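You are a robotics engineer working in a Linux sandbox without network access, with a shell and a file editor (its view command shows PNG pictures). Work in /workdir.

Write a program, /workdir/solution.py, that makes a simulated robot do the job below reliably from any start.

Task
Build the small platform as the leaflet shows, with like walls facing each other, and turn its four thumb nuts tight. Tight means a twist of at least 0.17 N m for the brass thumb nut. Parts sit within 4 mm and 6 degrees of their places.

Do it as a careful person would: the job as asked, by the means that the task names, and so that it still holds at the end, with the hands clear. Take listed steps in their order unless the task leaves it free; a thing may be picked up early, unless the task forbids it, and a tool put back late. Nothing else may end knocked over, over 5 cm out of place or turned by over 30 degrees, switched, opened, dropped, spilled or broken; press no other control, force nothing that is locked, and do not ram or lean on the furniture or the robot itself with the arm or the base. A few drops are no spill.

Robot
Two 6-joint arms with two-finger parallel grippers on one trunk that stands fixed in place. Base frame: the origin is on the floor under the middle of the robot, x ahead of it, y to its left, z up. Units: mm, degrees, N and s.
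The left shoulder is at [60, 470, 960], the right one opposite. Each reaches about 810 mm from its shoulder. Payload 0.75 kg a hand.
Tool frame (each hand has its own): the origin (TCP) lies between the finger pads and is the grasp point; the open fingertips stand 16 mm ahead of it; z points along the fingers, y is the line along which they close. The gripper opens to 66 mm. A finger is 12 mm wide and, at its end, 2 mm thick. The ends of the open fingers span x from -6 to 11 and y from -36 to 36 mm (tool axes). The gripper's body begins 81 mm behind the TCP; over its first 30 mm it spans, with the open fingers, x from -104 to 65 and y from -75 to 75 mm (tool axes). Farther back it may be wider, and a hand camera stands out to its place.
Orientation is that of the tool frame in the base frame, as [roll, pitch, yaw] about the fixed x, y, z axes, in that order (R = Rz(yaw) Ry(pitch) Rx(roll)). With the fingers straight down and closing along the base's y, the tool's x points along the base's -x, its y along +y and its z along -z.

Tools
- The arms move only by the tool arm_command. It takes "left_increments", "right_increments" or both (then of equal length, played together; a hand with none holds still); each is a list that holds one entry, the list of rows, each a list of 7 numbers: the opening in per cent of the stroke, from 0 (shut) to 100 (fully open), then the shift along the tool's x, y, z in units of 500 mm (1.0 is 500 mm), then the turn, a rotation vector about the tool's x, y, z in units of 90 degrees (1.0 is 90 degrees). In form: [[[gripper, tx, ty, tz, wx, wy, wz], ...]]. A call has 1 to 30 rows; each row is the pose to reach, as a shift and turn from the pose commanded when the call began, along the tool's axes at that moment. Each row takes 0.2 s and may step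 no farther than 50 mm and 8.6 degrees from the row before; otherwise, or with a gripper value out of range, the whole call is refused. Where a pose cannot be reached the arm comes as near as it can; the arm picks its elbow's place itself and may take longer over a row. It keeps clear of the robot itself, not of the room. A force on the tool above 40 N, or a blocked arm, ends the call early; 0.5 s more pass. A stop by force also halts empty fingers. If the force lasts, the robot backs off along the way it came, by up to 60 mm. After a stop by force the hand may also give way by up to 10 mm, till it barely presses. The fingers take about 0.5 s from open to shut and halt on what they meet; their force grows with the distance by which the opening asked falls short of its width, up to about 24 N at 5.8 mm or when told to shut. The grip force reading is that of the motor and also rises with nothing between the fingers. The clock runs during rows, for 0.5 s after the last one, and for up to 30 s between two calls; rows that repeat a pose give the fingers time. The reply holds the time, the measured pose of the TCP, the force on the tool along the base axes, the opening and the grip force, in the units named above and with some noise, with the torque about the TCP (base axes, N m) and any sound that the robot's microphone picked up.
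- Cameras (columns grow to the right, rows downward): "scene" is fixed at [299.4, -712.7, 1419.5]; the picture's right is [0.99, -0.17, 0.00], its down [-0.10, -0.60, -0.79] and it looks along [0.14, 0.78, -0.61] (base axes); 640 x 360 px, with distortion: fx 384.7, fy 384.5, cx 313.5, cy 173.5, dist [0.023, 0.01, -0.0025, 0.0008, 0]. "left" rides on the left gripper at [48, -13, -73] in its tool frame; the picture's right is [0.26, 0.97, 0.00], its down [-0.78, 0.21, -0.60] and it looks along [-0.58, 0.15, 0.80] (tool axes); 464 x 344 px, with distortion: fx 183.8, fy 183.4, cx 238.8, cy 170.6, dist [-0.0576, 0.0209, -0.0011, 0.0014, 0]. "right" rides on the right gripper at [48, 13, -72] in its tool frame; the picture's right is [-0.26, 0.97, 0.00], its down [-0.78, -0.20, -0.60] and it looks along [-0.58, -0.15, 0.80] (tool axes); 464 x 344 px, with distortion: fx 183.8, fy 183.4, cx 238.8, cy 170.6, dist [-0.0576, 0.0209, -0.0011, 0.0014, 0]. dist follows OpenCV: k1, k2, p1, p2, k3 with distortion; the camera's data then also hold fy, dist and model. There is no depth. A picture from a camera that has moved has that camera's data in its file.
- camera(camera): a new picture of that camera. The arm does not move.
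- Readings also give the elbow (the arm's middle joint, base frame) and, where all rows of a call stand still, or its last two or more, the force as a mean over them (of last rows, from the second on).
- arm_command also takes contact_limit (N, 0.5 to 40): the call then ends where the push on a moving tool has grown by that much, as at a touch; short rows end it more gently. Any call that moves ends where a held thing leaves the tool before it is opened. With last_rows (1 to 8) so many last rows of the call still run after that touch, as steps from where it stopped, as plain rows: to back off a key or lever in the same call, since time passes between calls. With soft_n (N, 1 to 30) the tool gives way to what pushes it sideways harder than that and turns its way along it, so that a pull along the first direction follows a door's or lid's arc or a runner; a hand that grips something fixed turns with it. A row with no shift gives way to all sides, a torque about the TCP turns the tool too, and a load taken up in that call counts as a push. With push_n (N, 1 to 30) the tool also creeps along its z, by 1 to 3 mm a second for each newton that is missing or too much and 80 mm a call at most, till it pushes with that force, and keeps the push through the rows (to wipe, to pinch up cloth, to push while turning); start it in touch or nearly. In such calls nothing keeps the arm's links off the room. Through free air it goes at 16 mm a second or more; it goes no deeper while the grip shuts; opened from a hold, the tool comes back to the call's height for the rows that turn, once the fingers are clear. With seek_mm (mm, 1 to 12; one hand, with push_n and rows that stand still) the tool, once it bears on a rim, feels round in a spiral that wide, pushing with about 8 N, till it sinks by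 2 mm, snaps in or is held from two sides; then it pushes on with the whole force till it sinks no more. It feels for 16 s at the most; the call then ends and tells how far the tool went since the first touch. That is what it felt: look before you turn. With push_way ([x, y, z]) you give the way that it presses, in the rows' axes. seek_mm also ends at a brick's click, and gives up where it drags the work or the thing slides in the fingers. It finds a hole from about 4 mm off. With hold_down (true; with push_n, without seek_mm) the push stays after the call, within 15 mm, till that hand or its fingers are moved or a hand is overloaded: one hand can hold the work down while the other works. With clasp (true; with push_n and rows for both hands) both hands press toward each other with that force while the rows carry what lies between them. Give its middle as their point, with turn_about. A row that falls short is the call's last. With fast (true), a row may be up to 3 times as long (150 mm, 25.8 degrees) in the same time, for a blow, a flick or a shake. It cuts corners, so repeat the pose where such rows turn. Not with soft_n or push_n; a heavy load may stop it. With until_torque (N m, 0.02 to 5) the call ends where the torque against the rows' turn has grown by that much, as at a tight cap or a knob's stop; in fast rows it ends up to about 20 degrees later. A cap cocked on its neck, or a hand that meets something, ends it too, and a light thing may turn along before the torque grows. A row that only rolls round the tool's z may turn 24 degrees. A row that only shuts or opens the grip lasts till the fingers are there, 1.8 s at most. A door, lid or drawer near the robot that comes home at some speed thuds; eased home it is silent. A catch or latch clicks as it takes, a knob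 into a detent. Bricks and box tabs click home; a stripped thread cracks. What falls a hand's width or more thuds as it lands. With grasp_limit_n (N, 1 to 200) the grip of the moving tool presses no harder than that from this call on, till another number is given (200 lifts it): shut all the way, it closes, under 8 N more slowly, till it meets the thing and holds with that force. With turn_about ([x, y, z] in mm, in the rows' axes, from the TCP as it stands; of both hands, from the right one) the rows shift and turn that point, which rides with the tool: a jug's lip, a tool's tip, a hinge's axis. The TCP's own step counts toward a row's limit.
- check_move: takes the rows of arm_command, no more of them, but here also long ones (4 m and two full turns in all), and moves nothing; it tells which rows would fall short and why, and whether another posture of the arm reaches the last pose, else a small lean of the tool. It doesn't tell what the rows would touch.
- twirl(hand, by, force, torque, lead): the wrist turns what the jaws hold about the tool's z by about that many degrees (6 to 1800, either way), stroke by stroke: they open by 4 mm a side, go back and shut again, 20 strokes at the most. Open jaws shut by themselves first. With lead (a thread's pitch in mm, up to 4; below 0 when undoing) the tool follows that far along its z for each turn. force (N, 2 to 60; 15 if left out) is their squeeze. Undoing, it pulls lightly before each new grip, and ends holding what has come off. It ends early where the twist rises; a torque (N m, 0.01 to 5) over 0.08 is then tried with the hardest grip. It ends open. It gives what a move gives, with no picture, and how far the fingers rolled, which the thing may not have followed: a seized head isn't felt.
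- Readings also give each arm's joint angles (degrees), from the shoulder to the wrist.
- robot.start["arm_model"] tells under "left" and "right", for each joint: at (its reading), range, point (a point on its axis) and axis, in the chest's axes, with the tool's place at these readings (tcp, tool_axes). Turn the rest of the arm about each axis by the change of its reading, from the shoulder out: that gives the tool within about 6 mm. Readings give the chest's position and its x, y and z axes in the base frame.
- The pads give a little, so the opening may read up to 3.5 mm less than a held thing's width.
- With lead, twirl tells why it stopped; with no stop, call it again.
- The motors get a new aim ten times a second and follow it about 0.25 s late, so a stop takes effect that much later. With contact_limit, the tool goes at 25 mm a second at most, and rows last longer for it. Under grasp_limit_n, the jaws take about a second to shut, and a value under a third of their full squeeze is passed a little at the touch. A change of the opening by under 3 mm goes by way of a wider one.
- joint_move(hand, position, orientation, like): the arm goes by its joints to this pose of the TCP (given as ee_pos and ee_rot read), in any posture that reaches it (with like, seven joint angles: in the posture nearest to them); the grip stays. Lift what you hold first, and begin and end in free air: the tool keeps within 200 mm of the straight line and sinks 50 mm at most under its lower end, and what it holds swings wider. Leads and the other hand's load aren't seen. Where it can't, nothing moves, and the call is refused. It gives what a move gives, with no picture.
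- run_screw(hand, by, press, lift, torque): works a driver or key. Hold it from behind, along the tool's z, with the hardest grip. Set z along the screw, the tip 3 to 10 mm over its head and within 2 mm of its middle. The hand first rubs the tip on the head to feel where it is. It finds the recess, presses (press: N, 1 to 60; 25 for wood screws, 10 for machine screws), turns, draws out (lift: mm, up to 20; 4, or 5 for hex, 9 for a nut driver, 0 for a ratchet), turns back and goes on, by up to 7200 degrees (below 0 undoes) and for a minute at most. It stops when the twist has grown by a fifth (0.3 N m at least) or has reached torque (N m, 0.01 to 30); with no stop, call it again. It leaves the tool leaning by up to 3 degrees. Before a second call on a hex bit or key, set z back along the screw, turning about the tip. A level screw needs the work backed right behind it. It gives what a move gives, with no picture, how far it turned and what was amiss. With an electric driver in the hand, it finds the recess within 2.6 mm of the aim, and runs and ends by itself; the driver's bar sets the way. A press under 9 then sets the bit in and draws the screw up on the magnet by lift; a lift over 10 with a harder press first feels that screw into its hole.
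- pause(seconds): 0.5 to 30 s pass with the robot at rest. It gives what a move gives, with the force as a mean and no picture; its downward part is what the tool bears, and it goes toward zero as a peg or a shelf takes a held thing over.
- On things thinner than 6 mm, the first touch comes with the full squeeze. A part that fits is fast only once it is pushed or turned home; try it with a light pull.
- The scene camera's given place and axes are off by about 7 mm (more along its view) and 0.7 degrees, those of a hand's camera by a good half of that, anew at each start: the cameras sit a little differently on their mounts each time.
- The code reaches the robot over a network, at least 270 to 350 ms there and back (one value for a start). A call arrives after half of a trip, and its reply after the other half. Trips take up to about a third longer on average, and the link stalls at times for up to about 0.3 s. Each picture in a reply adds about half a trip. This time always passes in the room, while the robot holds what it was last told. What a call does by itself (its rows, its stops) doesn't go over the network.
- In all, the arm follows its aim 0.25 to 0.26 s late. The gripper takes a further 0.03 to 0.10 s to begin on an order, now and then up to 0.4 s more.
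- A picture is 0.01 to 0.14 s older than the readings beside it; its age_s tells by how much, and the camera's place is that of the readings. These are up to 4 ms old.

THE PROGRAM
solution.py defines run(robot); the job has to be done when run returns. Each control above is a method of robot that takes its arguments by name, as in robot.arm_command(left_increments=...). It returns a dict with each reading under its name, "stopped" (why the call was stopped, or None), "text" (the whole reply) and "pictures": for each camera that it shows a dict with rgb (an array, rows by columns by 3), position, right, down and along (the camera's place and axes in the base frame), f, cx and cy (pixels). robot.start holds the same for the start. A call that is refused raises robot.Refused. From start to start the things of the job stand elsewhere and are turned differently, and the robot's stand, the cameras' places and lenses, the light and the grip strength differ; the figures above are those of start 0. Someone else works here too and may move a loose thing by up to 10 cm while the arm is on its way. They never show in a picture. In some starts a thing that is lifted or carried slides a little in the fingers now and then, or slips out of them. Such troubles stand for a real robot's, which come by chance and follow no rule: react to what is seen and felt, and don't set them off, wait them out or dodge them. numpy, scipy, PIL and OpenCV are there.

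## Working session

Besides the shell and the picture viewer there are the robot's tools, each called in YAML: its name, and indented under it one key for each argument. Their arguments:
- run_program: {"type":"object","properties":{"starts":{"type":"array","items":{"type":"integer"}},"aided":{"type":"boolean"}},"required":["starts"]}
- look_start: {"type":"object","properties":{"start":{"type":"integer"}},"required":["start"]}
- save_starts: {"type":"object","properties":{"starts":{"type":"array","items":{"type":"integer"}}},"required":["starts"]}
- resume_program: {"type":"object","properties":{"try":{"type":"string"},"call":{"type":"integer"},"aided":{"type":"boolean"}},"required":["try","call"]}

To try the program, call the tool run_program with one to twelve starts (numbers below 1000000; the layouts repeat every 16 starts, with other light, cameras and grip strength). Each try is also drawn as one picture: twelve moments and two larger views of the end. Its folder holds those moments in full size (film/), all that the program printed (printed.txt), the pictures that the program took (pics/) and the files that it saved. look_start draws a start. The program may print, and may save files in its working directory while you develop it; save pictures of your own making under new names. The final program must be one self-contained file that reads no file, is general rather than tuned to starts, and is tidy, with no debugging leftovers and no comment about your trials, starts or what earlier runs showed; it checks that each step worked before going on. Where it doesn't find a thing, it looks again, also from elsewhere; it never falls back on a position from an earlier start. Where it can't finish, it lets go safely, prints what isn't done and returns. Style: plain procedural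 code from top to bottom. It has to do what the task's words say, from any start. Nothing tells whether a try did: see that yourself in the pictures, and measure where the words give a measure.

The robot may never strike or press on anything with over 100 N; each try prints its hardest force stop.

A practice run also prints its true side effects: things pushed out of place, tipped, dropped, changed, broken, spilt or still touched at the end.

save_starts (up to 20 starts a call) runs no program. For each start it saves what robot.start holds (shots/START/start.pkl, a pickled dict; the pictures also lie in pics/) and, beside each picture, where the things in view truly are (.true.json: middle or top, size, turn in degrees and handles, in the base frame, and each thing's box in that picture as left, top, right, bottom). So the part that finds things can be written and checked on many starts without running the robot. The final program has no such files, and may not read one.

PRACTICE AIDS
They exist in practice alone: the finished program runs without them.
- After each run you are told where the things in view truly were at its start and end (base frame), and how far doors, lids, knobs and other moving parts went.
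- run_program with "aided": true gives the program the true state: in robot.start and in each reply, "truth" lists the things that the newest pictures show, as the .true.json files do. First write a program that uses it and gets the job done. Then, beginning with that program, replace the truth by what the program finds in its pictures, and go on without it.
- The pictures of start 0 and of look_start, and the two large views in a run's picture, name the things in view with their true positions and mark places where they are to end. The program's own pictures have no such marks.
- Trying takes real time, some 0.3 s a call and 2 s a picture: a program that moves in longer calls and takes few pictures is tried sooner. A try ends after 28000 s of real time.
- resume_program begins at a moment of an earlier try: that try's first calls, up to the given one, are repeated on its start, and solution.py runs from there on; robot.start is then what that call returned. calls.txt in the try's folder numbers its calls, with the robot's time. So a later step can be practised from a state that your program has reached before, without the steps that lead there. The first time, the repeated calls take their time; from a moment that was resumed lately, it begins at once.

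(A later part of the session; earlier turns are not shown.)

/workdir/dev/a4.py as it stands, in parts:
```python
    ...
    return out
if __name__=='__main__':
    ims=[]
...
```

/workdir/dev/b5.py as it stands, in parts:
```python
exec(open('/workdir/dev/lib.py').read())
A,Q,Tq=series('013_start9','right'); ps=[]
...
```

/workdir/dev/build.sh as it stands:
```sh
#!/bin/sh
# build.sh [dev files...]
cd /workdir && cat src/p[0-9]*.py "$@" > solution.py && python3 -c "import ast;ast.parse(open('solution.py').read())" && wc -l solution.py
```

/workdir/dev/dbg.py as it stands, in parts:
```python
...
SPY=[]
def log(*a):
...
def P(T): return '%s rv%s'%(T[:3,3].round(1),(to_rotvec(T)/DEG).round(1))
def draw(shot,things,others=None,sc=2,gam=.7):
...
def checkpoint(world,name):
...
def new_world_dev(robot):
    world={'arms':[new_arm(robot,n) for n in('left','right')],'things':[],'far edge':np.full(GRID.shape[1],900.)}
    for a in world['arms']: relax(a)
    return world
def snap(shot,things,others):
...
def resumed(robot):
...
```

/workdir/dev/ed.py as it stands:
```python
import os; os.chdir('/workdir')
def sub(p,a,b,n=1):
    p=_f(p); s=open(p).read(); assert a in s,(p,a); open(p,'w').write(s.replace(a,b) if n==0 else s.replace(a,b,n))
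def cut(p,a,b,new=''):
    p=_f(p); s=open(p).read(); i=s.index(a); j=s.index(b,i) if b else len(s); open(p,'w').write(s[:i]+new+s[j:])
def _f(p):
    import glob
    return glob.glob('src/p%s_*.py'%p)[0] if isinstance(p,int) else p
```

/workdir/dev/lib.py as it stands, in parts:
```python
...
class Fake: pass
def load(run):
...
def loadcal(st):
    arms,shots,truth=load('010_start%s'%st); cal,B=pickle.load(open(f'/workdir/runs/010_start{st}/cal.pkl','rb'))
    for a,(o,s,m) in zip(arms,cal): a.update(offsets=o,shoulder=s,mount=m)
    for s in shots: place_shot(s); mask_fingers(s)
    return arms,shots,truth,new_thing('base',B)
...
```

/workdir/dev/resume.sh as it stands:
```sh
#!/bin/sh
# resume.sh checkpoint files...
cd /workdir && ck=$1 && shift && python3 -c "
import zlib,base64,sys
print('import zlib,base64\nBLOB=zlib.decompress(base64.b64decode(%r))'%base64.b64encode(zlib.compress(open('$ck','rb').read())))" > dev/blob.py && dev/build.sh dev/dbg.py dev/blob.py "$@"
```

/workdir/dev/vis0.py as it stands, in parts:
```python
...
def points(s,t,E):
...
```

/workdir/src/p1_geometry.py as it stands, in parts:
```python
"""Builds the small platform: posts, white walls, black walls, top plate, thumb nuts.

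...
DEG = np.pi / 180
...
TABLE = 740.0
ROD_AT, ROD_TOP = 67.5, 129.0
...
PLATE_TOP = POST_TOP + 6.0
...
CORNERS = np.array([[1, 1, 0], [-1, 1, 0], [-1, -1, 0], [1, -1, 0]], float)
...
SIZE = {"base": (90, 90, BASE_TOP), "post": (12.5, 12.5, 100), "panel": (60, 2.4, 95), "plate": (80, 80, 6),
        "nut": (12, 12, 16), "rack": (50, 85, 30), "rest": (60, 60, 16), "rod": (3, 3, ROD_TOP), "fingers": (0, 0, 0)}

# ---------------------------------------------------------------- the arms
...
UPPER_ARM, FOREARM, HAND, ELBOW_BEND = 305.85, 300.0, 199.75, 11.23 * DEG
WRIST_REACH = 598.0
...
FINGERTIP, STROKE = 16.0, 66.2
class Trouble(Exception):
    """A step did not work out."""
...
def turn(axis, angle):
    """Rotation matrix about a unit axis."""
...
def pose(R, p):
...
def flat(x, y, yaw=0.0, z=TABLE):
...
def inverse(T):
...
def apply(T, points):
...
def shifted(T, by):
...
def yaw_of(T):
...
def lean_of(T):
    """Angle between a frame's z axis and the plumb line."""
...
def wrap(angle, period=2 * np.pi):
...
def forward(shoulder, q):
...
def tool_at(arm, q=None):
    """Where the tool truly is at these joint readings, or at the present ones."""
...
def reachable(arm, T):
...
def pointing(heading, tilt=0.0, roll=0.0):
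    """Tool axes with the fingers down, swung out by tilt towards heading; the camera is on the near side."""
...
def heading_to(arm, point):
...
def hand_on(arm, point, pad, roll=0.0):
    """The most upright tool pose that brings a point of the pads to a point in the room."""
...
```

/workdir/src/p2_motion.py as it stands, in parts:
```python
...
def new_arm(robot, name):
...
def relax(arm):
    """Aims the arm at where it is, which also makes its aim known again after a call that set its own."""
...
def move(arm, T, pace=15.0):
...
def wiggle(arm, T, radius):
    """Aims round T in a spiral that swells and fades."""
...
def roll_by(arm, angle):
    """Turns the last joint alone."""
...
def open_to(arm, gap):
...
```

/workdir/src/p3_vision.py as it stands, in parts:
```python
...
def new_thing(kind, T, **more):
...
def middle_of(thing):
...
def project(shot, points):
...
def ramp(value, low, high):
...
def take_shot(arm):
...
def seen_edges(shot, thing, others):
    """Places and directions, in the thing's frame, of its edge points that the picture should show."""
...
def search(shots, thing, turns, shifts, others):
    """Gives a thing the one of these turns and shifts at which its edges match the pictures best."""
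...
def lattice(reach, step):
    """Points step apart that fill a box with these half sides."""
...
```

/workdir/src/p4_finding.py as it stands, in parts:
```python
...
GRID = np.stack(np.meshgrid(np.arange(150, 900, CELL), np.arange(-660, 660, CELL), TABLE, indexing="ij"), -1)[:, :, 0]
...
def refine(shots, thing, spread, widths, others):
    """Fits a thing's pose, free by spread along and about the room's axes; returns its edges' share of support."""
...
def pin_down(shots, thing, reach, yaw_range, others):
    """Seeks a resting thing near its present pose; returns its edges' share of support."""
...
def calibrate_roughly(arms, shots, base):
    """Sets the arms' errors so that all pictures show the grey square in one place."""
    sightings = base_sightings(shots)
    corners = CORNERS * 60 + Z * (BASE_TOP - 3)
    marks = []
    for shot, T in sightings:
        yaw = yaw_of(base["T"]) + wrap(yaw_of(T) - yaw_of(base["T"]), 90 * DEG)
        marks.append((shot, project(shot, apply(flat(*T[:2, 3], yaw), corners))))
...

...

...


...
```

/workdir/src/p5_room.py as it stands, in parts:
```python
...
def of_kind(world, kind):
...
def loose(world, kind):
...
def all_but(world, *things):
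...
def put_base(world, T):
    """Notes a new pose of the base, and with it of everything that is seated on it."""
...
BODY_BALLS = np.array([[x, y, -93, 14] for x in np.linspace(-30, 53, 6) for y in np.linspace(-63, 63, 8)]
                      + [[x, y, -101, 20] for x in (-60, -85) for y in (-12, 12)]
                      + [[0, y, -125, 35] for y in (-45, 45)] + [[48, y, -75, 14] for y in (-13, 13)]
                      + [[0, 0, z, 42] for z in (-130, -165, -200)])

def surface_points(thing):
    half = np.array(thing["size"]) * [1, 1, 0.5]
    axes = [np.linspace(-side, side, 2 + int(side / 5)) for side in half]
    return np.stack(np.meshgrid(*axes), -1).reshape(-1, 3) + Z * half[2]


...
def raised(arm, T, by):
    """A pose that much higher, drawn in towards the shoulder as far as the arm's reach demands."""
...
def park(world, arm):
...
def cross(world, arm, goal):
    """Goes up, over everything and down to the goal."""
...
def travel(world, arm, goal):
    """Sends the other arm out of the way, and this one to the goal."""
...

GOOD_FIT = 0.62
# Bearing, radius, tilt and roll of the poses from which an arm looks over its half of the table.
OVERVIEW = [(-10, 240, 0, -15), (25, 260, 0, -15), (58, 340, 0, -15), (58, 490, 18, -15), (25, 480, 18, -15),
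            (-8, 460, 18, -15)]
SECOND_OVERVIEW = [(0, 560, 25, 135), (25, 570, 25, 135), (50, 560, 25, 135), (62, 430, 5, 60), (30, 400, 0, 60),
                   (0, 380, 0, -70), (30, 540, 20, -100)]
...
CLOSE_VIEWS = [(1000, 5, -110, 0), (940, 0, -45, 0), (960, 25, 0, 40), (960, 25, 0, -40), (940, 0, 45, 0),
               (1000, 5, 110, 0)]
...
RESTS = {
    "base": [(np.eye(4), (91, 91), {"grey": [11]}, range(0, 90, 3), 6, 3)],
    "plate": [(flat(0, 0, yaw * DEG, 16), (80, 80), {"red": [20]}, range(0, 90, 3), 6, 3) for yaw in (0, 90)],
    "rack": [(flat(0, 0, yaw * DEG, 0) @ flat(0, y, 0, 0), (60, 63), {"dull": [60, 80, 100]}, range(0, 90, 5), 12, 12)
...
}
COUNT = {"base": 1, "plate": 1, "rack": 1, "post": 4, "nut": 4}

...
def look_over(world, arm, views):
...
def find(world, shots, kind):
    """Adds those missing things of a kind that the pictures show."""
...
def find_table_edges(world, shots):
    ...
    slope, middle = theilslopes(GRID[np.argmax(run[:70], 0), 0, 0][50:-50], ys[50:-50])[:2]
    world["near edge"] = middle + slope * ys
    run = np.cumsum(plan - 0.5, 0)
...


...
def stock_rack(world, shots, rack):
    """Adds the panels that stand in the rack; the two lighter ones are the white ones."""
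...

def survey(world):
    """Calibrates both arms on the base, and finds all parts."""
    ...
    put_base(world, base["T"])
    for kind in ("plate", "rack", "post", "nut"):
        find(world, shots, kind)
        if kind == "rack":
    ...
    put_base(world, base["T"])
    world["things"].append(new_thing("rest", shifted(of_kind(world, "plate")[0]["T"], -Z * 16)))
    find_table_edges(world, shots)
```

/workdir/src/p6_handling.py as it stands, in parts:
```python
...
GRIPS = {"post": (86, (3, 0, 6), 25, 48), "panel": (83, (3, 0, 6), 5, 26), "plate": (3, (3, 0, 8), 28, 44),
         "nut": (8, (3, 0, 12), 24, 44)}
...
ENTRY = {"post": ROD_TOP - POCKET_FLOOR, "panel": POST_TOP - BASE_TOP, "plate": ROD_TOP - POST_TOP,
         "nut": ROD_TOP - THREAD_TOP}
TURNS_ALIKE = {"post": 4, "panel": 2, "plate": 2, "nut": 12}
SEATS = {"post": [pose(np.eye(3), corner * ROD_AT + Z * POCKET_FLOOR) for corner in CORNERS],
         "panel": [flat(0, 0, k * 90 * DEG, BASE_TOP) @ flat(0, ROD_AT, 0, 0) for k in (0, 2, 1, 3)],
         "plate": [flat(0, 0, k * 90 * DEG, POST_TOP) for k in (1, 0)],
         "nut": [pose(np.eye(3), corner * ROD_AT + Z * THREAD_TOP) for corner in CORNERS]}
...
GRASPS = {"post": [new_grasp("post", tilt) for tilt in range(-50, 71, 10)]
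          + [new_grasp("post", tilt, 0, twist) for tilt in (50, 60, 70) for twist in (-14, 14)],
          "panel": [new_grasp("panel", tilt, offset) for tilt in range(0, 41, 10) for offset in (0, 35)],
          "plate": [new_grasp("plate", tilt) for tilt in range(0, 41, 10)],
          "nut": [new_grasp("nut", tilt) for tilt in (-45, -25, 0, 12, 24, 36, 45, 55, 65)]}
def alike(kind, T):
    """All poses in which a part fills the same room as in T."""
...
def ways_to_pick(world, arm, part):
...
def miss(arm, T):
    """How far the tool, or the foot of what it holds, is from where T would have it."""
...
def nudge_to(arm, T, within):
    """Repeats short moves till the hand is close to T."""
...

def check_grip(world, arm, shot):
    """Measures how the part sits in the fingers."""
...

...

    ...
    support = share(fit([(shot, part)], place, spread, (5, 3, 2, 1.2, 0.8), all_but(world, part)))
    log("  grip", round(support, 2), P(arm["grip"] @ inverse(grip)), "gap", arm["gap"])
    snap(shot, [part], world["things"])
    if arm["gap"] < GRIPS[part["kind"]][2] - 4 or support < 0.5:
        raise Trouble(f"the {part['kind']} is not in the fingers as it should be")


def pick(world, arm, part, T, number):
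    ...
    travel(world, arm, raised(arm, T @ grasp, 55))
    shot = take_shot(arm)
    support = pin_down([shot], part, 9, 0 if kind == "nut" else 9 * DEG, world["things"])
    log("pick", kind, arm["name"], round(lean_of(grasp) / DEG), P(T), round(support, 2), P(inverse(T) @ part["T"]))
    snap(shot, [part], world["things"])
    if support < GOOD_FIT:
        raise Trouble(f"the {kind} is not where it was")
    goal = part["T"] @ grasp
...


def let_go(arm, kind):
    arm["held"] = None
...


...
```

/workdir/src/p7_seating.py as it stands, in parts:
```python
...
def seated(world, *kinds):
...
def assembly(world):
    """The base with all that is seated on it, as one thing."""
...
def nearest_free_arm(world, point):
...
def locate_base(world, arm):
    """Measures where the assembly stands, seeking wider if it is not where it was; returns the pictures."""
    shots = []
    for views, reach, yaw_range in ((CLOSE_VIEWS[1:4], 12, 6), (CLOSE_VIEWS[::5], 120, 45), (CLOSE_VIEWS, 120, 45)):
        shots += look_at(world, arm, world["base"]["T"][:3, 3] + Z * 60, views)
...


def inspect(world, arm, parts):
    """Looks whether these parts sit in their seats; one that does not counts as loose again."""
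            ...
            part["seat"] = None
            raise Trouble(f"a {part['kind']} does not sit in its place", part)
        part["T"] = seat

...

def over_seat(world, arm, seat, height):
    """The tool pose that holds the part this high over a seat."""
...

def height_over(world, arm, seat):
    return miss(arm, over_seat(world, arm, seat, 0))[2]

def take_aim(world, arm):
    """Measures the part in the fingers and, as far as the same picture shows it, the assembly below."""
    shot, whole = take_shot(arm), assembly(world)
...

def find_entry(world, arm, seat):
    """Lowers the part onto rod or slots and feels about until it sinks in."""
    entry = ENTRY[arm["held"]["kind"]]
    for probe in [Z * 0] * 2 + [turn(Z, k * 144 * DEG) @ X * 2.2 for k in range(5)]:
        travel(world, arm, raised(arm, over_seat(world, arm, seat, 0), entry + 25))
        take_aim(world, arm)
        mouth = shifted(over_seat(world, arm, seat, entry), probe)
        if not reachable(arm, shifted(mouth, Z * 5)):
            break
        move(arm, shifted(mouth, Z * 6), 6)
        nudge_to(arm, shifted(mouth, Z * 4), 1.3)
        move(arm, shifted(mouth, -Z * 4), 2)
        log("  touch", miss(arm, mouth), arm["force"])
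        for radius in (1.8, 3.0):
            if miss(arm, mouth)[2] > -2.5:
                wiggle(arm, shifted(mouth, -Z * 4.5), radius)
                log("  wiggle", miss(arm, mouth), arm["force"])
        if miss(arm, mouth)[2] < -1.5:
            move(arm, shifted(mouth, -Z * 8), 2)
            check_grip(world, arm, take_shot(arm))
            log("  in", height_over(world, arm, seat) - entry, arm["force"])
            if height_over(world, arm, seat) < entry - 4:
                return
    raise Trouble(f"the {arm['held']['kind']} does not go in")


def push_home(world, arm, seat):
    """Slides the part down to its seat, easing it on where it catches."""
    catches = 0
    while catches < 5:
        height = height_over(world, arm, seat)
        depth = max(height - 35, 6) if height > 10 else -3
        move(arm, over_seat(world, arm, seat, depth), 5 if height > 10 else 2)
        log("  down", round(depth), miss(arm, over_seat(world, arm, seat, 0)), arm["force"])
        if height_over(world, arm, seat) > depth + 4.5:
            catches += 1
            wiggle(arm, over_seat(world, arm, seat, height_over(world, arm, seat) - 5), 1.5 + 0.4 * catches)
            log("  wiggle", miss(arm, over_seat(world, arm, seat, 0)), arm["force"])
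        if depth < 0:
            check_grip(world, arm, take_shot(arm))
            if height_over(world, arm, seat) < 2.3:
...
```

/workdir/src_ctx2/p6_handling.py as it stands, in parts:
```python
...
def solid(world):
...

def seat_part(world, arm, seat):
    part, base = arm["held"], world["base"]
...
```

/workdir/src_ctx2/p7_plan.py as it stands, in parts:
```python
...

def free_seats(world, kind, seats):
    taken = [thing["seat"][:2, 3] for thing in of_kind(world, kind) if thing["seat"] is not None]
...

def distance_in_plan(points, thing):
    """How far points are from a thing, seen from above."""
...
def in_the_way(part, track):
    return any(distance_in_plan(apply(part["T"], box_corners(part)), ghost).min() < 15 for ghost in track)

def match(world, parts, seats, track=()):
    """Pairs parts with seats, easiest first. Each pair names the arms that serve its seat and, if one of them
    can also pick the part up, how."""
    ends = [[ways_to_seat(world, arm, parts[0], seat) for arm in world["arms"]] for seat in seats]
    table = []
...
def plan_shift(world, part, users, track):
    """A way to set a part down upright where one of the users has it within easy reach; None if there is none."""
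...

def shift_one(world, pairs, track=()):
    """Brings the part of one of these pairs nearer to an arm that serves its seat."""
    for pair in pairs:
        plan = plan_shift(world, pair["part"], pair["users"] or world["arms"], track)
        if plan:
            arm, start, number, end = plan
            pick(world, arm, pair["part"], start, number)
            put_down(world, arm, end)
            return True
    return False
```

```bash
cd /workdir; python3 - <<'E'
exec(open('dev/ed.py').read())
# handling: push_home shared by put_down and seating
cut(7,'def push_home','def seat_part')
cut(7,'def over_seat','def take_aim')
cut(6,'def let_go',None,'''def holding(arm, T, height=0.0):
    """The tool pose that holds the part as in T, or that much higher."""
    return shifted(T @ inverse(arm["grip"]), Z * height)


def height_over(arm, T):
    return arm["held"]["T"][:3] @ np.r_[Z * arm["held"]["size"][2] / 2, 1] @ Z - apply(T, Z * arm["held"]["size"][2] / 2) @ Z


def push_home(world, arm, T):
    """Lowers the part until it rests as in T, easing it on where it catches."""
    catches = 0
    while catches < 5:
        height = height_over(arm, T)
        goal = max(height - 35, 6) if height > 11 else -3
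        move(arm, holding(arm, T, goal), 5 if goal > 0 else 2)
        log("  down", round(goal), miss(arm, holding(arm, T)), arm["force"])
        if height_over(arm, T) > goal + 4.8:
            catches += 1
            wiggle(arm, holding(arm, T, height_over(arm, T) - 5), 1.5 + 0.4 * catches)
            log("  wiggle", miss(arm, holding(arm, T)), arm["force"])
        if goal < 0:
            check_grip(world, arm, take_shot(arm))
            if height_over(arm, T) < 2.5:
                return
            catches += 0.5
    raise Trouble(f"the {arm['held']['kind']} does not go all the way down")


def let_go(arm):
    kind, arm["held"] = arm["held"]["kind"], None
    open_to(arm, GRIPS[kind][3] - 4)
    move(arm, raised(arm, tool_at(arm), 60), 10)


def put_down(world, arm, T):
    part = arm["held"]
    travel(world, arm, raised(arm, holding(arm, T), 30))
    check_grip(world, arm, take_shot(arm))
    nudge_to(arm, holding(arm, T, 27), 2)
    push_home(world, arm, T)
    let_go(arm)
    part["T"] = shifted(T, (part["T"] - T)[:3, 3] * [1, 1, 0])
    shot = take_shot(arm)
    support = pin_down([shot], part, 9, 0 if part["kind"] == "nut" else 12 * DEG, world["things"])
    log("put", P(T), "stands", round(support, 2), P(inverse(T) @ part["T"]))
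    snap(shot, [part], world["things"])
    if support < FAIR_FIT:
        raise Trouble(f"the {part['kind']} does not stand where it was put")

''')
cut(6,'def height_over','def push_home','''def height_over(arm, T):
    return miss(arm, holding(arm, T))[2]


''')
sub(6,'''    if support < GOOD_FIT:
        raise Trouble(f"the {kind} is not where it was")''','''    if support < FAIR_FIT:
        raise Trouble(f"the {kind} is not where it was")
    part["home"] = part["T"]''')
sub(6,'P(inverse(T) @ part["T"]))\n    snap(shot, [part], world["things"])\n    if support < FAIR_FIT:\n        raise Trouble(f"the {kind} is','P(inverse(T) @ part["T"]), true_place(part))\n    snap(shot, [part], world["things"])\n    if support < FAIR_FIT:\n        raise Trouble(f"the {kind} is')
sub(6,'"gap", arm["gap"])','"gap", arm["gap"], true_place(part))')
sub(6,'''    if arm["gap"] < GRIPS[part["kind"]][2] - 4 or support < 0.5:''','''    if not has_hold(arm) or support < 0.4:''')
sub(6,'def check_grip','''def has_hold(arm):
    return bool(arm["held"]) and arm["gap"] > 0.8 * GRIPS[arm["held"]["kind"]][2] - 2.5


def check_grip''')
sub(5,'GOOD_FIT = 0.62','GOOD_FIT, FAIR_FIT = 0.62, 0.52')
cut(7,'def find_entry',None,'''def find_entry(world, arm, seat):
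    """Lowers the part onto rod or slots and feels about until it sinks in."""
    entry = ENTRY[arm["held"]["kind"]]
    for probe in [Z * 0] * 2 + [turn(Z, k * 144 * DEG) @ X * 2.2 for k in range(5)]:
        travel(world, arm, raised(arm, holding(arm, world["base"]["T"] @ seat), entry + 25))
        take_aim(world, arm)
        mouth = shifted(world["base"]["T"] @ seat, Z * entry + probe)
        if not reachable(arm, holding(arm, mouth, 4)):
            break
        move(arm, holding(arm, mouth, 6), 6)
        nudge_to(arm, holding(arm, mouth, 4), 1.3)
        move(arm, holding(arm, mouth, -4), 2)
        log("  touch", miss(arm, holding(arm, mouth)), arm["force"])
        for radius in (1.8, 3.0):
            if height_over(arm, mouth) > -2.2:
                wiggle(arm, holding(arm, mouth, -4.5), radius)
                log("  wiggle", miss(arm, holding(arm, mouth)), arm["force"])
        if height_over(arm, mouth) < -1.5:
            move(arm, holding(arm, mouth, -7), 2)
            check_grip(world, arm, take_shot(arm))
            log("  in", height_over(arm, mouth), arm["force"])
            if height_over(arm, mouth) < -3.5:
                return
    raise Trouble(f"the {arm['held']['kind']} does not go in")


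def seat_part(world, arm, seat):
    """Seats the part in the hand. If it does not go, the other hand looks where the base is."""
    part = arm["held"]
    for tries_left in (2, 1, 0):
        try:
            find_entry(world, arm, seat)
            push_home(world, arm, world["base"]["T"] @ seat)
            break
        except Trouble as trouble:
            log("TROUBLE in seat", trouble)
            if not (tries_left and has_hold(arm)):
                raise
            locate_base(world, nearest_free_arm(world, part["T"][:3, 3]))
    part["seat"] = seat
    let_go(arm)
    put_base(world, world["base"]["T"])
    inspect(world, arm, [part])

''')
sub(7,'does not sit in its place", part)','does not sit in its place")')
cut(8,'def free_seats','def distance_in_plan','''def free_seats(world, kind, seats=None):
    taken = [part["seat"][:2, 3] for part in seated(world, kind)]
    return [seat for seat in seats or SEATS[kind] if all(np.linalg.norm(seat[:2, 3] - place) > 5 for place in taken)]


''')
sub(8,'ghost).min() < 15 for','ghost).min() < TRACK_MARGIN for')
sub(8,'def free_seats','TRACK_MARGIN = 22.0\n\n\ndef free_seats')
sub(8,'''    ends = [[ways_to_seat''','''    if not (parts and seats):
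        return []
    ends = [[ways_to_seat''')
cut(8,'def shift_one',None,'''def shift_one(world, pairs, track=()):
    """Brings the part of one of these pairs nearer to an arm that serves its seat; tells whether it did."""
    for pair in pairs:
        part = pair["part"]
        plan = part.get("shifts", 0) < 4 and plan_shift(world, part, pair["users"] or world["arms"], track)
        if plan:
            arm, start, number, end = plan
            part["shifts"] = part.get("shifts", 0) + 1
            pick(world, arm, part, start, number)
            put_down(world, arm, end)
            return True
    return False


def hindrances(world, track):
    """Pairs whose part lies in the base's track, or could not be seated from where it is once the platform stands
    at the track's end."""
    here = world["base"]["T"]
    put_base(world, track[-1]["T"])
    pairs = match(world, loose(world, "post"), free_seats(world, "post"), track[1:])
    world["things"].append(new_thing("platform", track[-1]["T"]))
    pairs += match(world, loose(world, "nut"), free_seats(world, "nut"), track[1:])
    world["things"].pop()
    put_base(world, here)
    return [pair for pair in pairs if not pair["arm"]]


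# ---------------------------------------------------------------- drawing the base within reach
# Places on the table are complex numbers here.

TRAIL = 76.0  # the base's friction resists turning as if it all acted this far from the middle


def in_plan(points):
    return points[..., 0] + 1j * points[..., 1]


def wrist_places(kind, seats, grasps):
    """Cost and place, relative to the base, of the wrist for each way to bring a part over one of these seats."""
    return [(grasp["cost"], apply(same @ grasp["T"], -Z * HAND) + Z * (ENTRY[kind] + 8))
            for seat in seats for same in alike(kind, seat)[:TURNS_ALIKE[kind]] for grasp in grasps if grasp["seats"]]


def pickers(world, kind):
    return [arm for arm in world["arms"] if any(ways_to_pick(world, arm, part) for part in loose(world, kind))]


def demands(world):
    """For each thing still to be done on the base, the arms that can do it and where their wrist may be."""
    arms = world["arms"]
    wanted = [(arms, wrist_places("post", [seat], GRASPS["post"])) for seat in free_seats(world, "post")]
    users = pickers(world, "panel") or arms
    wanted += [(users, wrist_places("panel", [seat], GRASPS["panel"])) for seat in free_seats(world, "panel")]
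    if loose(world, "plate"):
        seats = [SEATS["plate"][pair] for pair in white_pairs(world)]
        wanted.append((pickers(world, "plate") or arms, wrist_places("plate", seats, GRASPS["plate"])))
    rods = free_seats(world, "nut") + [nut["seat"] for nut in seated(world, "nut") if not nut.get("twist")]
    return wanted + [(arms, [(0, seat[:3, 3] + Z * (FINGERTIP + HAND))]) for seat in rods]


def awkwardness(wanted, centres, yaws):
    """How much the hands would have to tilt and stretch with the base at each of these places."""
    total = 0
    for arms, wrists in wanted:
        costs = []
        for cost, wrist in wrists:
            for arm in arms:
                away = centres + in_plan(wrist) * np.exp(1j * yaws) - in_plan(arm["shoulder"])
                span = np.hypot(abs(away), TABLE + wrist[2] - arm["shoulder"][2])
                costs.append(cost + ramp(span, 560, 600) + 12 * ramp(span, 590, WRIST_REACH)
                             + np.maximum(span - WRIST_REACH, 0) / 8)
        total = total + np.min(costs, 0)
    return total


def white_pairs(world):
    """Which of the two pairs of facing sides may take the white walls."""
    for panel in seated(world, "panel"):
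        return [int((abs(panel["seat"][0, 3]) > 30) == (panel["colour"] == "white"))]
    return [0, 1]


def trail(base, corner, legs):
    """Step by step, the rod's places and the base's places and turns while the rod is led along two legs."""
    yaw = np.full(legs.shape[1], yaw_of(base["T"]))
    rod = in_plan(base["T"][:3, 3]) + corner * np.exp(1j * yaw)
    rods, yaws = [rod], [yaw]
    for step in np.repeat(legs / 8, 8, axis=0):
        lever = corner * np.exp(1j * yaws[-1])
        yaws.append(yaws[-1] + (lever.conj() * step).imag / (abs(corner) ** 2 + TRAIL ** 2))
        rods.append(rods[-1] + step)
    return np.array(rods), np.array(rods) - corner * np.exp(1j * np.array(yaws)), np.array(yaws)


def pull_costs(world, wanted, movable, corner, legs):
    rods, centres, yaws = trail(world["base"], corner, legs)
    pushed = np.sum(np.maximum(-(np.diff(rods, axis=0).conj() * (rods - centres)[1:]).real, 0), 0) / abs(corner)
    doubt = 2 * DEG + 0.08 * np.sum(abs(np.diff(yaws, axis=0)), 0) + pushed * 0.1 * DEG
    costs = np.mean([awkwardness(wanted, rods[-1] - corner * np.exp(1j * yaw), yaw)
                     for yaw in (yaws[-1] - doubt, yaws[-1] + doubt)], 0)
    span = np.min([abs(rods - in_plan(arm["shoulder"])).max(0) for arm in world["arms"]], 0)
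    costs += abs(legs).sum(0) / 150 + pushed / 30 + 2 * ramp(span, 580, 680) + 1000 * (span > 700)
    for thing in world["things"]:
        if thing["seat"] is None and thing is not world["base"]:
            outline = np.unique(np.round(in_plan(apply(thing["T"], surface_points(thing, 25)))))
            local = (outline - centres[..., None]) * np.exp(-1j * yaws)[..., None]
            room = np.maximum(abs(local.real), abs(local.imag)).min(2) - SIZE["base"][0]
            if any(thing is other for other in movable):
                costs += 1.5 * (room.min(0) < TRACK_MARGIN)
            else:
                costs += 3 * ramp(room[1:].min(0), 35, 5) + 1000 * (room.min(0) < min(room[0, 0] - 1, 6))
    corners = centres[..., None] + in_plan(CORNERS * SIZE["base"]) * np.exp(1j * yaws)[..., None]
    overhang = (np.interp(corners.imag, GRID[0, :, 1], world["near edge"]) - corners.real).max((0, 2))
    behind = (corners.real - np.interp(corners.imag, GRID[0, :, 1], world["far edge"])).max(2)
    return costs + np.maximum(overhang + 5, 0) ** 2 / 150 + 1000 * (behind.max(0) > max(behind[0, 0] + 3, -20))


def plan_pull(world):
    """The rod's way and the base's track for the best pull on a rod; no way if none is worth the trouble."""
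    base, wanted, chance = world["base"], demands(world), np.random.default_rng(0)
    movable = [part for part in loose(world, "post") + loose(world, "nut")
               if part.get("shifts", 0) < 4 and any(ways_to_pick(world, arm, part) for arm in world["arms"])]
    least = awkwardness(wanted, in_plan(base["T"][:3, 3]), yaw_of(base["T"])) - (5 if seated(world, "post") else 2.5)
    log("awkward", round(least, 1))
    way, track = [], [new_thing("base", base["T"])]
    for corner in in_plan(CORNERS * ROD_AT) if least > 0 else []:
        legs = np.zeros((2, 40))
        for spread in (90, 40, 20, 10, 5):
            scatter = in_plan(chance.normal(size=(2, 1200, 2))) * chance.uniform(0, 1.5 * spread, 1200)
            legs = np.hstack([legs, np.repeat(legs, 30, axis=1) + scatter])
            costs = pull_costs(world, wanted, movable, corner, legs)
            legs = legs[:, np.argsort(costs)[:40]]
        if costs.min() < least:
            rods, centres, yaws = (values[:, 0] for values in trail(base, corner, legs[:, :1]))
            least, way = costs.min(), [np.array([rod.real, rod.imag, TABLE + ROD_TOP - 5]) for rod in rods[::8]]
            track = [new_thing("base", flat(centre.real, centre.imag, yaw)) for centre, yaw in zip(centres, yaws)]
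    if way: log("pull plan", round(least, 1), np.array(way)[:, :2].round().tolist(), P(track[-1]["T"]))
    return way, track


def pull(world, way, goal):
    """Takes a rod by its tip and draws the base along."""
    def span(arm, point):
        return np.linalg.norm(point - arm["shoulder"])

    arm = min(world["arms"], key=lambda each: max(span(each, point) for point in way))
    farthest = max(way, key=lambda point: span(arm, point))
    poses = [shifted(hand_on(arm, farthest, [3, 0, 12]), point - farthest) for point in way]
    rod = apply(inverse(world["base"]["T"]), way[0])
    arm["opening"] = 44
    travel(world, arm, raised(arm, poses[0], 45))
    sight_base(world, take_shot(arm))
    poses[0] = shifted(poses[0], apply(world["base"]["T"], rod) - way[0])
    move(arm, shifted(poses[0], Z * 3), 6)
    nudge_to(arm, poses[0], 1.5)
    open_to(arm, 0)
    log("pull", arm["name"], round(lean_of(poses[0]) / DEG), "gap", arm["gap"])
    for T in poses[1:]:
        if arm["gap"] < 1:
            raise Trouble("the rod is not between the fingers")
        move(arm, T, 6)
        log("  leg", miss(arm, T), arm["gap"], arm["force"])
    put_base(world, shifted(goal, miss(arm, poses[-1]) * [1, 1, 0]))
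    open_to(arm, 44)
    move(arm, raised(arm, tool_at(arm), 45), 10)
    locate_base(world, arm)

''')
cut(7,'def take_aim','def find_entry')
sub(7,'        take_aim(world, arm)\n','''        shot = take_shot(arm)
        check_grip(world, arm, shot)
        sight_base(world, shot)
''')
sub(7,'def inspect','''def sight_base(world, shot):
    """Corrects the base's pose from a close picture, as far as that shows it."""
    whole = assembly(world)
    count = len(seen_edges(shot, whole, solid(world))[0])
    support = refine([shot], whole, [1, 1, 0, 0, 0, 0.4 * DEG], (2, 1.2, 0.8), solid(world))
    log("  base", count, round(support, 2), P(inverse(world["base"]["T"]) @ whole["T"]))
    snap(shot, [whole], solid(world))
    if count > 60 and support < 0.35:
        raise Trouble("the base is not where it was")
    if count > 60 and support > 0.5:
        put_base(world, whole["T"])


def inspect''')
sub(7,'((CLOSE_VIEWS[1:4], 12, 6), (CLOSE_VIEWS[::5], 120, 45), (CLOSE_VIEWS, 120, 45))','((CLOSE_VIEWS[1:4], 9, 5), ([], 36, 20), (CLOSE_VIEWS[::5], 130, 45))')
sub(1,'"rod": (3, 3, ROD_TOP), "fingers": (0, 0, 0)}','"rod": (3, 3, ROD_TOP),\n        "platform": (80, 80, PLATE_TOP), "fingers": (0, 0, 0)}')
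sub(5,'def surface_points(thing):','def surface_points(thing, spacing=10):')
sub(5,'2 + int(side / 5)','2 + int(2 * side / spacing)')
# survey: look again
cut(5,'    for kind in ("plate", "rack", "post", "nut"):\n        find','    marks = [','    take_stock(world, shots, [SECOND_OVERVIEW])\n')
sub(5,'''    world["things"].append(new_thing("rest", shifted(of_kind(world, "plate")[0]["T"], -Z * 16)))
''','''    world["things"] += [new_thing("rest", shifted(plate["T"], -Z * 16)) for plate in of_kind(world, "plate")]
''')
sub(5,'def survey(world):','''def missing(world):
    return [kind for kind in COUNT if len(of_kind(world, kind)) < COUNT[kind]]


def take_stock(world, shots, rounds):
    """Finds the missing things in the pictures, and takes more from other places as long as any are missing."""
    for arm, views in [(None, None)] + [(arm, views) for views in rounds for arm in world["arms"]]:
        if views and missing(world):
            shots += look_over(world, arm, views)
        for kind in missing(world):
            find(world, shots, kind)
            if kind == "rack" and of_kind(world, "rack"):
                stock_rack(world, shots, of_kind(world, "rack")[0])


def survey(world):''')
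sub(5,'''    "base": [(np.eye(4), (91, 91), {"grey": [11]}, range(0, 90, 3), 6, 3)],\n''','')
sub(5,'COUNT = {"base": 1, ','COUNT = {')
E
cat > src/p9_job.py <<'E'

# ---------------------------------------------------------------- turning the nuts

TIGHT, WELL_TIGHT = 0.17, 0.23
ROLL_LIMIT = 158 * DEG


def roll_and_feel(arm, angle):
    """Rolls the hand clockwise, seen from above, and returns the torque against it."""
    roll_by(arm, angle)
    return -arm["torque"] @ forward(arm["shoulder"], arm["q"])[:3, 2]


def grip_nut(arm, nut, roll, ahead):
    """Rolls the open hand back and shuts it on the nut, that far ahead of the roll axis; returns the nut's height
    over the plate."""
    roll_by(arm, roll - arm["aim"][5])
    shot = take_shot(arm)
    search([shot], nut, [Z * 0], lattice((4, 4, 1), 1), [])
    support = refine([shot], nut, [1.5, 1.5, 1.5, 0, 0, 0], (2, 1.2, 0.8), [])
    height = nut["T"][2, 3] - TABLE - PLATE_TOP
    log("  nut", round(support, 2), nut["T"][:3, 3], true_place(nut), round(lean_of(tool_at(arm)) / DEG, 1))
    if support < 0.5:
        snap(shot, [nut], [])
        raise Trouble("the nut is not where it was")
    tips = np.r_[nut["T"][:2, 3], TABLE + PLATE_TOP + np.clip(height + 2, 4.5, 8)]
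    nudge_to(arm, hand_on(arm, tips, [ahead, 0, FINGERTIP], roll + arm["offsets"][5]), 1.6)
    open_to(arm, 0)
    if arm["gap"] < 20:
        raise Trouble("the nut is not between the fingers")
    return height


def run_down(arm, nut, drag):
    """Spins the nut down in long strokes, the last ones by steps, until it bears on the plate."""
    for _ in range(16):
        if grip_nut(arm, nut, -ROLL_LIMIT, 1) > 2.6:
            twist = roll_and_feel(arm, ROLL_LIMIT - arm["aim"][5]) - drag
            log("  spin", round(twist, 2), arm["gap"], arm["force"])
        else:
            twist = 0
            while twist < 0.11 and arm["aim"][5] < ROLL_LIMIT - 10 * DEG:
                twist = roll_and_feel(arm, 17 * DEG) - drag
                log("  step", round(twist, 2), arm["gap"], arm["force"])
        open_to(arm, 36)
        if twist >= 0.11:
            return
    raise Trouble("a nut does not run down")


def tighten(world, nut):
    """Runs a nut down and tightens it in short strokes, in which the fingers stay on it even when they slip."""
    arm = nearest_free_arm(world, nut["T"][:3, 3])
    over = hand_on(arm, middle_of(nut), [1, 0, 12])
    arm["opening"] = 44
    travel(world, arm, raised(arm, over, 45))
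    sight_base(world, take_shot(arm))
    drag = np.mean([roll_and_feel(arm, 6 * DEG) for _ in range(8)])
    log("tighten", arm["name"], "drag", drag)
    move(arm, hand_on(arm, middle_of(nut), [1, 0, 13], tool_roll(arm)), 6)
    run_down(arm, nut, drag)
    peaks = []
    while sum(peak > WELL_TIGHT for peak in peaks) < 2 and sum(peak > 0.14 for peak in peaks) < 7 and len(peaks) < 30:
        height = grip_nut(arm, nut, (-20 + 11 * len(peaks) % 30) * DEG, 3)
        twists = [roll_and_feel(arm, 5 * DEG) - drag for _ in range(7)]
        log("  twists", np.array(twists), arm["gap"], arm["force"])
        peaks.append(np.mean(sorted(twists)[-2:]))
        open_to(arm, 36)
    move(arm, raised(arm, tool_at(arm), 50), 10)
    nut["seat"] = shifted(nut["seat"], Z * (PLATE_TOP - nut["seat"][2, 3]))
    if height > 2.5 or sorted(peaks)[-2] < TIGHT + 0.01:
        raise Trouble("a nut does not come tight")
    nut["twist"] = sorted(peaks)[-2]
    inspect(world, arm, [nut])


def tool_roll(arm):
    return arm["q"][5] + arm["offsets"][5]


# ---------------------------------------------------------------- the job

STEPS = [("post", None), ("panel", "white"), ("panel", "black"), ("plate", None), ("nut", None)]


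def open_seats(world, kind, colour):
    """The seats that a step has yet to fill. The plate's windows line up along the white walls, so these go to the
    pair of sides that suits the plate."""
    if kind not in ("panel", "plate"):
        return free_seats(world, kind)
    users, T = pickers(world, "plate") or world["arms"], world["base"]["T"]
    white = min(white_pairs(world), key=lambda pair: awkwardness(
        [(users, wrist_places("plate", [SEATS["plate"][pair]], GRASPS["plate"]))], in_plan(T[:3, 3]), yaw_of(T)))
    pair = white if colour == "white" else 1 - white
    return free_seats(world, kind, [SEATS["plate"][white]] if kind == "plate" else SEATS["panel"][2 * pair:2 * pair + 2])


def advance(world):
    """Does the next piece of work; tells whether there was any left."""
    steps = [(kind, colour) for kind, colour in STEPS if open_seats(world, kind, colour)]
    slack = [nut for nut in seated(world, "nut") if not nut.get("twist")]
    if not (steps or slack):
        return False
    way, track = plan_pull(world)
    if shift_one(world, hindrances(world, track), track):
        return True
    if way:
        pull(world, way, track[-1]["T"])
    elif steps:
        kind, colour = steps[0]
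        parts = [part for part in loose(world, kind) if part.get("colour") == colour]
        pairs = match(world, parts, open_seats(world, kind, colour))
        log("plan", kind, [round(pair["cost"], 1) for pair in pairs])
        if not (pairs and pairs[0]["arm"]):
            raise Trouble(f"no {kind} is to be had for the next step")
        pick(world, pairs[0]["arm"], pairs[0]["part"], pairs[0]["from"], pairs[0]["grasp"])
        seat_part(world, pairs[0]["arm"], pairs[0]["seat"])
    else:
        tighten(world, slack[0])
    return True


def free_hands(world):
    """Sets back what a hand still holds, forgets what it has lost, and takes both hands clear."""
    for arm in world["arms"]:
        if has_hold(arm):
            put_down(world, arm, arm["held"]["home"])
        world["things"], arm["held"] = all_but(world, arm["held"]), None
        open_to(arm, max(arm["gap"], 40))
        park(world, arm)


def look_again(world):
    """Checks where everything is, and seeks what is no longer there."""
    shots = locate_base(world, nearest_free_arm(world, world["base"]["T"][:3, 3]))
    for arm in world["arms"]:
        shots += look_over(world, arm, OVERVIEW)
    for part in [part for kind in SEATS for part in loose(world, kind)]:
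        support = pin_down(shots, part, 12, 0 if part["kind"] == "nut" else 12 * DEG, world["things"])
        log("again", part["kind"], round(support, 2), P(part["T"]))
        if support < FAIR_FIT and part["kind"] != "panel":
            world["things"] = all_but(world, part)
    take_stock(world, shots, [SECOND_OVERVIEW])


def main(robot):
    world = {"arms": [new_arm(robot, name) for name in ("left", "right")], "things": [],
             "far edge": np.full(GRID.shape[1], GRID[-1, 0, 0])}
    for arm in world["arms"]:
        relax(arm)
    survey(world)
    work(robot, world)


def work(robot, world):
    troubled = False
    for _ in range(6):
        try:
            if troubled:
                free_hands(world)
                look_again(world)
            checkpoint(world, "go")
            while advance(world):
                checkpoint(world, "go")
            break
        except (Trouble, robot.Refused) as trouble:
            log("TROUBLE", trouble)
            print(f"{trouble}; looking again")
            troubled = True
    free_hands(world)
    print("twists", [round(nut.get("twist", 0), 2) for nut in seated(world, "nut")])
E
cat >> dev/dbg.py <<'E'
def true_place(thing):
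    if not SPY: return ''
    key={'post':'post','panel':'wall','plate':'top plate','nut':'nut','base':'platform base'}[thing['kind']]
    c=[t for t in SPY[0].truth if key in t['name']]
    if not c: return 'T?'
    m=middle_of(thing); t=min(c,key=lambda t:np.linalg.norm(m-t['centre'])); d=m-t['centre']
    return 'T(%.1f %.1f %.1f y%d t%d)'%(d[0],d[1],d[2] if key!='platform base' else 0,t['yaw'],t['tilt'])
E
cat > dev/c1.py <<'E'
# kinematic dry run of the planner on the true layouts
exec(open('/workdir/dev/lib.py').read())
def true_world(st):
    truth={}
    for f in glob.glob(f'/workdir/shots/{st}/**/*.true.json',recursive=True):
        d=json.load(open(f)); d=d['things'] if isinstance(d,dict) else d
        for t in d: truth[t['name'],tuple(t['centre'])]=t
    rb=Fake(); rb.start=pickle.load(open(f'/workdir/shots/{st}/start.pkl','rb'))
    w={'arms':[new_arm(rb,n) for n in('left','right')],'things':[],'far edge':np.full(GRID.shape[1],900.)}
    for t in truth.values():
        n=t['name']; x,y,z=t['centre']; a=t['yaw']*DEG
        if 'base' in n: w['base']=new_thing('base',flat(x,y,a)); w['things']+=[w['base']]+[new_thing("rod",None,seat=pose(np.eye(3),c*ROD_AT)) for c in CORNERS]
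        elif 'post' in n: w['things'].append(new_thing('post',flat(x,y,a)))
        elif 'nut' in n: w['things'].append(new_thing('nut',flat(x,y,0)))
        elif 'wall' in n: w['things'].append(new_thing('panel',flat(x,y,a,748),colour=n.split()[0]))
        elif 'rack' in n: w['things'].append(new_thing('rack',flat(x,y,a+90*DEG)))
        elif 'top plate' in n: w['things']+=[new_thing('plate',flat(x,y,a+90*DEG,756)),new_thing('rest',flat(x,y,a+90*DEG))]
    put_base(w,w['base']['T'])
    w['near edge']=np.full(GRID.shape[1],min(340,min(t['T'][0,3] for t in w['things'])-45))
    return w
def dry(w,verbose=False):
    g=globals(); out=[]
    g['log']=(lambda *a:print('    ',*a)) if verbose else (lambda *a:None)
    def pick(world,arm,part,T,n): arm['part']=part; arm['n']=n; arm['from']=T
    def tl(arm): return round(lean_of(GRASPS[arm['part']['kind']][arm['n']]['T'])/DEG)
    def put_down(world,arm,T): out.append('shift %s%s%d(%d,%d>%d,%d)'%(arm['part']['kind'][0],arm['name'][0].upper(),tl(arm),*arm['from'][:2,3],*T[:2,3])); arm['part']['T']=T
    def seat_part(world,arm,seat): out.append('%s%s%d'%(arm['part']['kind'][:2],arm['name'][0].upper(),tl(arm))); arm['part']['seat']=seat; put_base(world,world['base']['T'])
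    def pull(world,way,goal): out.append('PULL%s>(%d,%d,%d)'%([int(np.linalg.norm(d)) for d in np.diff(way,axis=0)],*goal[:2,3],wrap(yaw_of(goal),90*DEG)/DEG)); put_base(world,goal)
    def tighten(world,nut):
        arm=nearest_free_arm(world,nut['T'][:3,3]); out.append('t%d'%round(lean_of(hand_on(arm,middle_of(nut),[1,0,12]))/DEG)); nut['twist']=.25
    g.update(pick=pick,put_down=put_down,seat_part=seat_part,pull=pull,tighten=tighten)
    try:
        for _ in range(60):
            if not advance(w): break
        else: out.append('LOOP')
    except Trouble as e: out.append('TROUBLE %s'%e)
    return ' '.join(out)
if __name__=='__main__':
    for st in sys.argv[1:]:
        t=time.time(); print(st,dry(true_world(st),len(sys.argv)==2),'%.0fs'%(time.time()-t),flush=True)
E
(python3 dev/c1.py 0 1 2 3 4 5 6 7 > /tmp/a.txt 2>&1 &  python3 dev/c1.py 8 9 10 11 12 13 14 15 > /tmp/b.txt 2>&1; wait); cat /tmp/a.txt /tmp/b.txt
```

```text
0 shift pL20(464,-2>410,340) shift pR0(384,-180>390,-60) shift pR0(462,-140>390,-120) shift nL0(451,163>410,480) shift nL12(445,96>410,420) shift nR12(540,-81>450,-80) PULL[233, 188]>(426,158,0) PULL[24, 12]>(400,132,0) poL0 poL20 poL30 poR40 paL0 paL0 paL0 paL0 plR40 nuL0 nuL0 nuR12 nuL24 t0 t0 t0 t0 78s
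1 shift nL0(302,88>370,380) PULL[203, 117]>(331,60,0) poR0 poR20 poR30 poL30 paL0 paL10 paL0 paL10 plR20 nuL0 nuR0 nuL0 nuR12 t0 t0 t0 t0 29s
2 shift pR10(343,18>390,-260) PULL[175, 127]>(367,88,0) poR10 poL20 poL20 poR30 paL0 paL10 paL0 paL10 PULL[216, 62]>(405,-132,37) plR0 nuR0 nuL12 nuL24 nuR36 t0 t0 t0 t0 49s
3 shift nR12(318,55>330,-200) PULL[179, 54]>(353,32,-19) poR0 poR10 poL10 poR30 paL0 paL10 paL0 paL20 plR10 nuR0 nuR12 nuL0 nuR24 t0 t0 t0 t0 32s
4 shift pL10(392,-8>390,320) shift pR50(767,-235>570,-320) shift nL0(354,226>410,420) shift nL12(419,223>550,440) shift nL0(331,125>470,500) shift nR12(367,68>370,-200) PULL[157, 141]>(366,97,0) poL0 poR10 poR30 poR40 paL0 paL10 paL0 paL0 plR20 nuL0 nuL0 nuR12 nuL12 t0 t0 t0 t0 62s
5 shift pL0(299,102>390,500) shift nL0(370,221>330,280) shift nR24(502,-35>510,-180) PULL[109, 138]>(380,107,33) poL0 poR20 poR30 poL40 paL0 paL0 paL0 paL0 plR30 nuL0 nuR12 nuL12 nuR24 t0 t0 t0 t0 47s
6 shift nL12(315,18>370,320) PULL[99, 77]>(396,117,37) poL0 poL10 poR20 poR30 shift nR45(638,-31>450,-100) paL0 paL0 paL0 paL10 TROUBLE no plate is to be had for the next step 33s
7 shift pL0(354,232>390,500) shift pL0(302,120>370,400) shift nL0(321,71>330,300) PULL[114, 90]>(339,113,-29) poL0 poL0 poL10 poL40 paL0 paL0 paL0 paL0 plR20 nuL0 nuL0 nuL0 nuR12 t0 t0 t0 t0 53s
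8 shift pR0(344,-258>370,-220) shift pL60(370,-220>570,400) shift nR12(447,-160>410,-260) PULL[177, 165]>(390,39,2) PULL[19, 1]>(391,28,-5) poR0 poL10 poR20 poR30 paL0 paL20 paL0 paL20 plR10 nuL0 nuR0 nuR12 nuL12 t0 t0 t0 t0 64s
9 PULL[18, 37]>(338,94,14) poR10 poR30 poL30 poR30 paL0 paL0 paL0 paL0 TROUBLE no plate is to be had for the next step 24s
10 shift nL0(309,187>570,380) PULL[60, 49]>(386,131,26) poL10 poR20 poL30 poL40 paL0 paL0 paL0 paL10 plR40 nuL0 nuL0 nuR12 nuL36 t0 t0 t0 t0 27s
11 poL20 poL20 poR20 poL30 paL0 paL0 paL0 paL0 plR40 nuL0 nuL0 nuR24 TROUBLE no nut is to be had for the next step 24s
12 shift pR0(385,-63>410,-420) shift pR10(513,-73>590,-440) shift pR50(677,-118>510,-520) PULL[89, 36]>(398,5,0) shift nL45(643,47>470,180) poR0 poL20 poR20 poR20 paL0 paL40 paL10 paL20 plR10 nuL0 nuL12 nuL12 nuR24 t0 t0 t0 t0 64s
13 shift nL0(383,162>410,280) shift nR45(525,-197>590,-520) PULL[47, 195]>(368,103,-1) poR10 poR30 poR40 TROUBLE no post is to be had for the next step 27s
14 PULL[151, 99]>(345,132,-17) poL10 poL10 poR20 poR30 paL0 paL0 paL0 paL0 plR30 nuL0 nuL12 nuR12 nuR24 t0 t0 t0 t0 22s
15 shift pR30(562,-61>330,-60) shift pR60(631,7>390,-60) PULL[77, 69]>(375,134,0) poL10 poR20 poL20 poR40 paL0 paL0 paL0 paL0 TROUBLE no plate is to be had for the next step 31s
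```

```bash
cd /workdir
cat > dev/x8.py <<'E'
def main(robot):
    world=resumed(robot); robot.n=57; L,R=world['arms']; park(world,L); park(world,R)
    c=np.array([330,-130,1060.])
    for a in (L,R): a['opening']=STROKE
    cross(world,L,pose(pointing(-60*DEG,55*DEG,0),[250,120,1080]))
    for roll in (-150,-90,-30,30,90,150):
        cross(world,R,pose(pointing(heading_to(R,c),0,roll*DEG),c-Z*70))
        s=take_shot(L); im=draw(s,[],sc=4,gam=.45); T=tool_at(R)
        for b in BODY_BALLS:
            p=apply(T,b[:3]); u=project(s,p); r=b[3]*s['focal'][0]/apply(inverse(s['T']),p)[2]
            cv2.circle(im,tuple(int(x) for x in u*4),int(r*4),(0,255,0),1)
        cv2.imwrite('body_%d.jpg'%(roll+150),im)
E
dev/resume.sh runs/011_start9/ck_0057_survey.pkl dev/x8.py
```

```text
1810 solution.py
```

resume_program:
  try: "011_start9"
  call: 57
  aided: true

```text
start 9: the program ran to its end; ended at 150 s after 15 calls; force stops 0; side effects: none; picture: runs/021_start9/film.png
truly, at the start (base frame, mm): platform base middle [386.0, 65.0, 805.0], turned 106.0 degrees; slotted post middle [557.0, -198.0, 790.0], turned 131.0 degrees; slotted post middle [519.0, -90.0, 790.0], turned -142.0 degrees; slotted post middle [434.0, -76.0, 790.0], turned 82.0 degrees; slotted post middle [405.0, -122.0, 790.0], turned 176.0 degrees; white wall panel middle [414.0, 397.0, 795.0], turned -18.0 degrees; black wall panel middle [402.0, 359.0, 795.0], turned -18.0 degrees; black wall panel middle [377.0, 283.0, 795.0], turned -18.0 degrees; white wall panel middle [390.0, 321.0, 795.0], turned -18.0 degrees; top plate middle [345.0, -339.0, 759.0], turned -81.0 degrees; brass thumb nut middle [271.0, 208.0, 748.0], turned -91.0 degrees; brass thumb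 nut middle [526.0, 212.0, 748.0], turned 154.0 degrees; brass thumb nut middle [480.0, -177.0, 748.0], turned 92.0 degrees; brass thumb nut middle [327.0, -146.0, 748.0], turned -57.0 degrees; panel rack middle [396.0, 340.0, 755.0], turned -108.0 degrees; leaflet middle [726.0, 55.0, 873.0], turned -89.0 degrees
truly, at the end (base frame, mm): platform base middle [386.0, 65.0, 805.0], turned 106.0 degrees; slotted post middle [557.0, -198.0, 790.0], turned 131.0 degrees; slotted post middle [519.0, -90.0, 790.0], turned -142.0 degrees; slotted post middle [434.0, -76.0, 790.0], turned 82.0 degrees; slotted post middle [405.0, -122.0, 790.0], turned 176.0 degrees; white wall panel middle [414.0, 397.0, 795.0], turned -18.0 degrees; black wall panel middle [402.0, 359.0, 795.0], turned -18.0 degrees; black wall panel middle [377.0, 283.0, 795.0], turned -18.0 degrees; white wall panel middle [390.0, 321.0, 795.0], turned -18.0 degrees; top plate middle [345.0, -339.0, 759.0], turned -81.0 degrees; brass thumb nut middle [526.0, 212.0, 748.0], turned 154.0 degrees; brass thumb nut middle [480.0, -177.0, 748.0], turned 92.0 degrees; brass thumb nut middle [327.0, -146.0, 748.0], turned -57.0 degrees; plate rest middle [345.0, -339.0, 748.0], turned -81.0 degrees; panel rack middle [396.0, 340.0, 755.0], turned -108.0 degrees
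```

```bash
cd /workdir; R=runs/021_start9; cat $R/log.txt | tail; python3 dev/tile.py a 3 0.55 $(for r in 0 60 120 180 240 300; do echo $R/body_$r.jpg@400,150,1400,1050; done)
```

```text
[72 149s] END cpu 1
```

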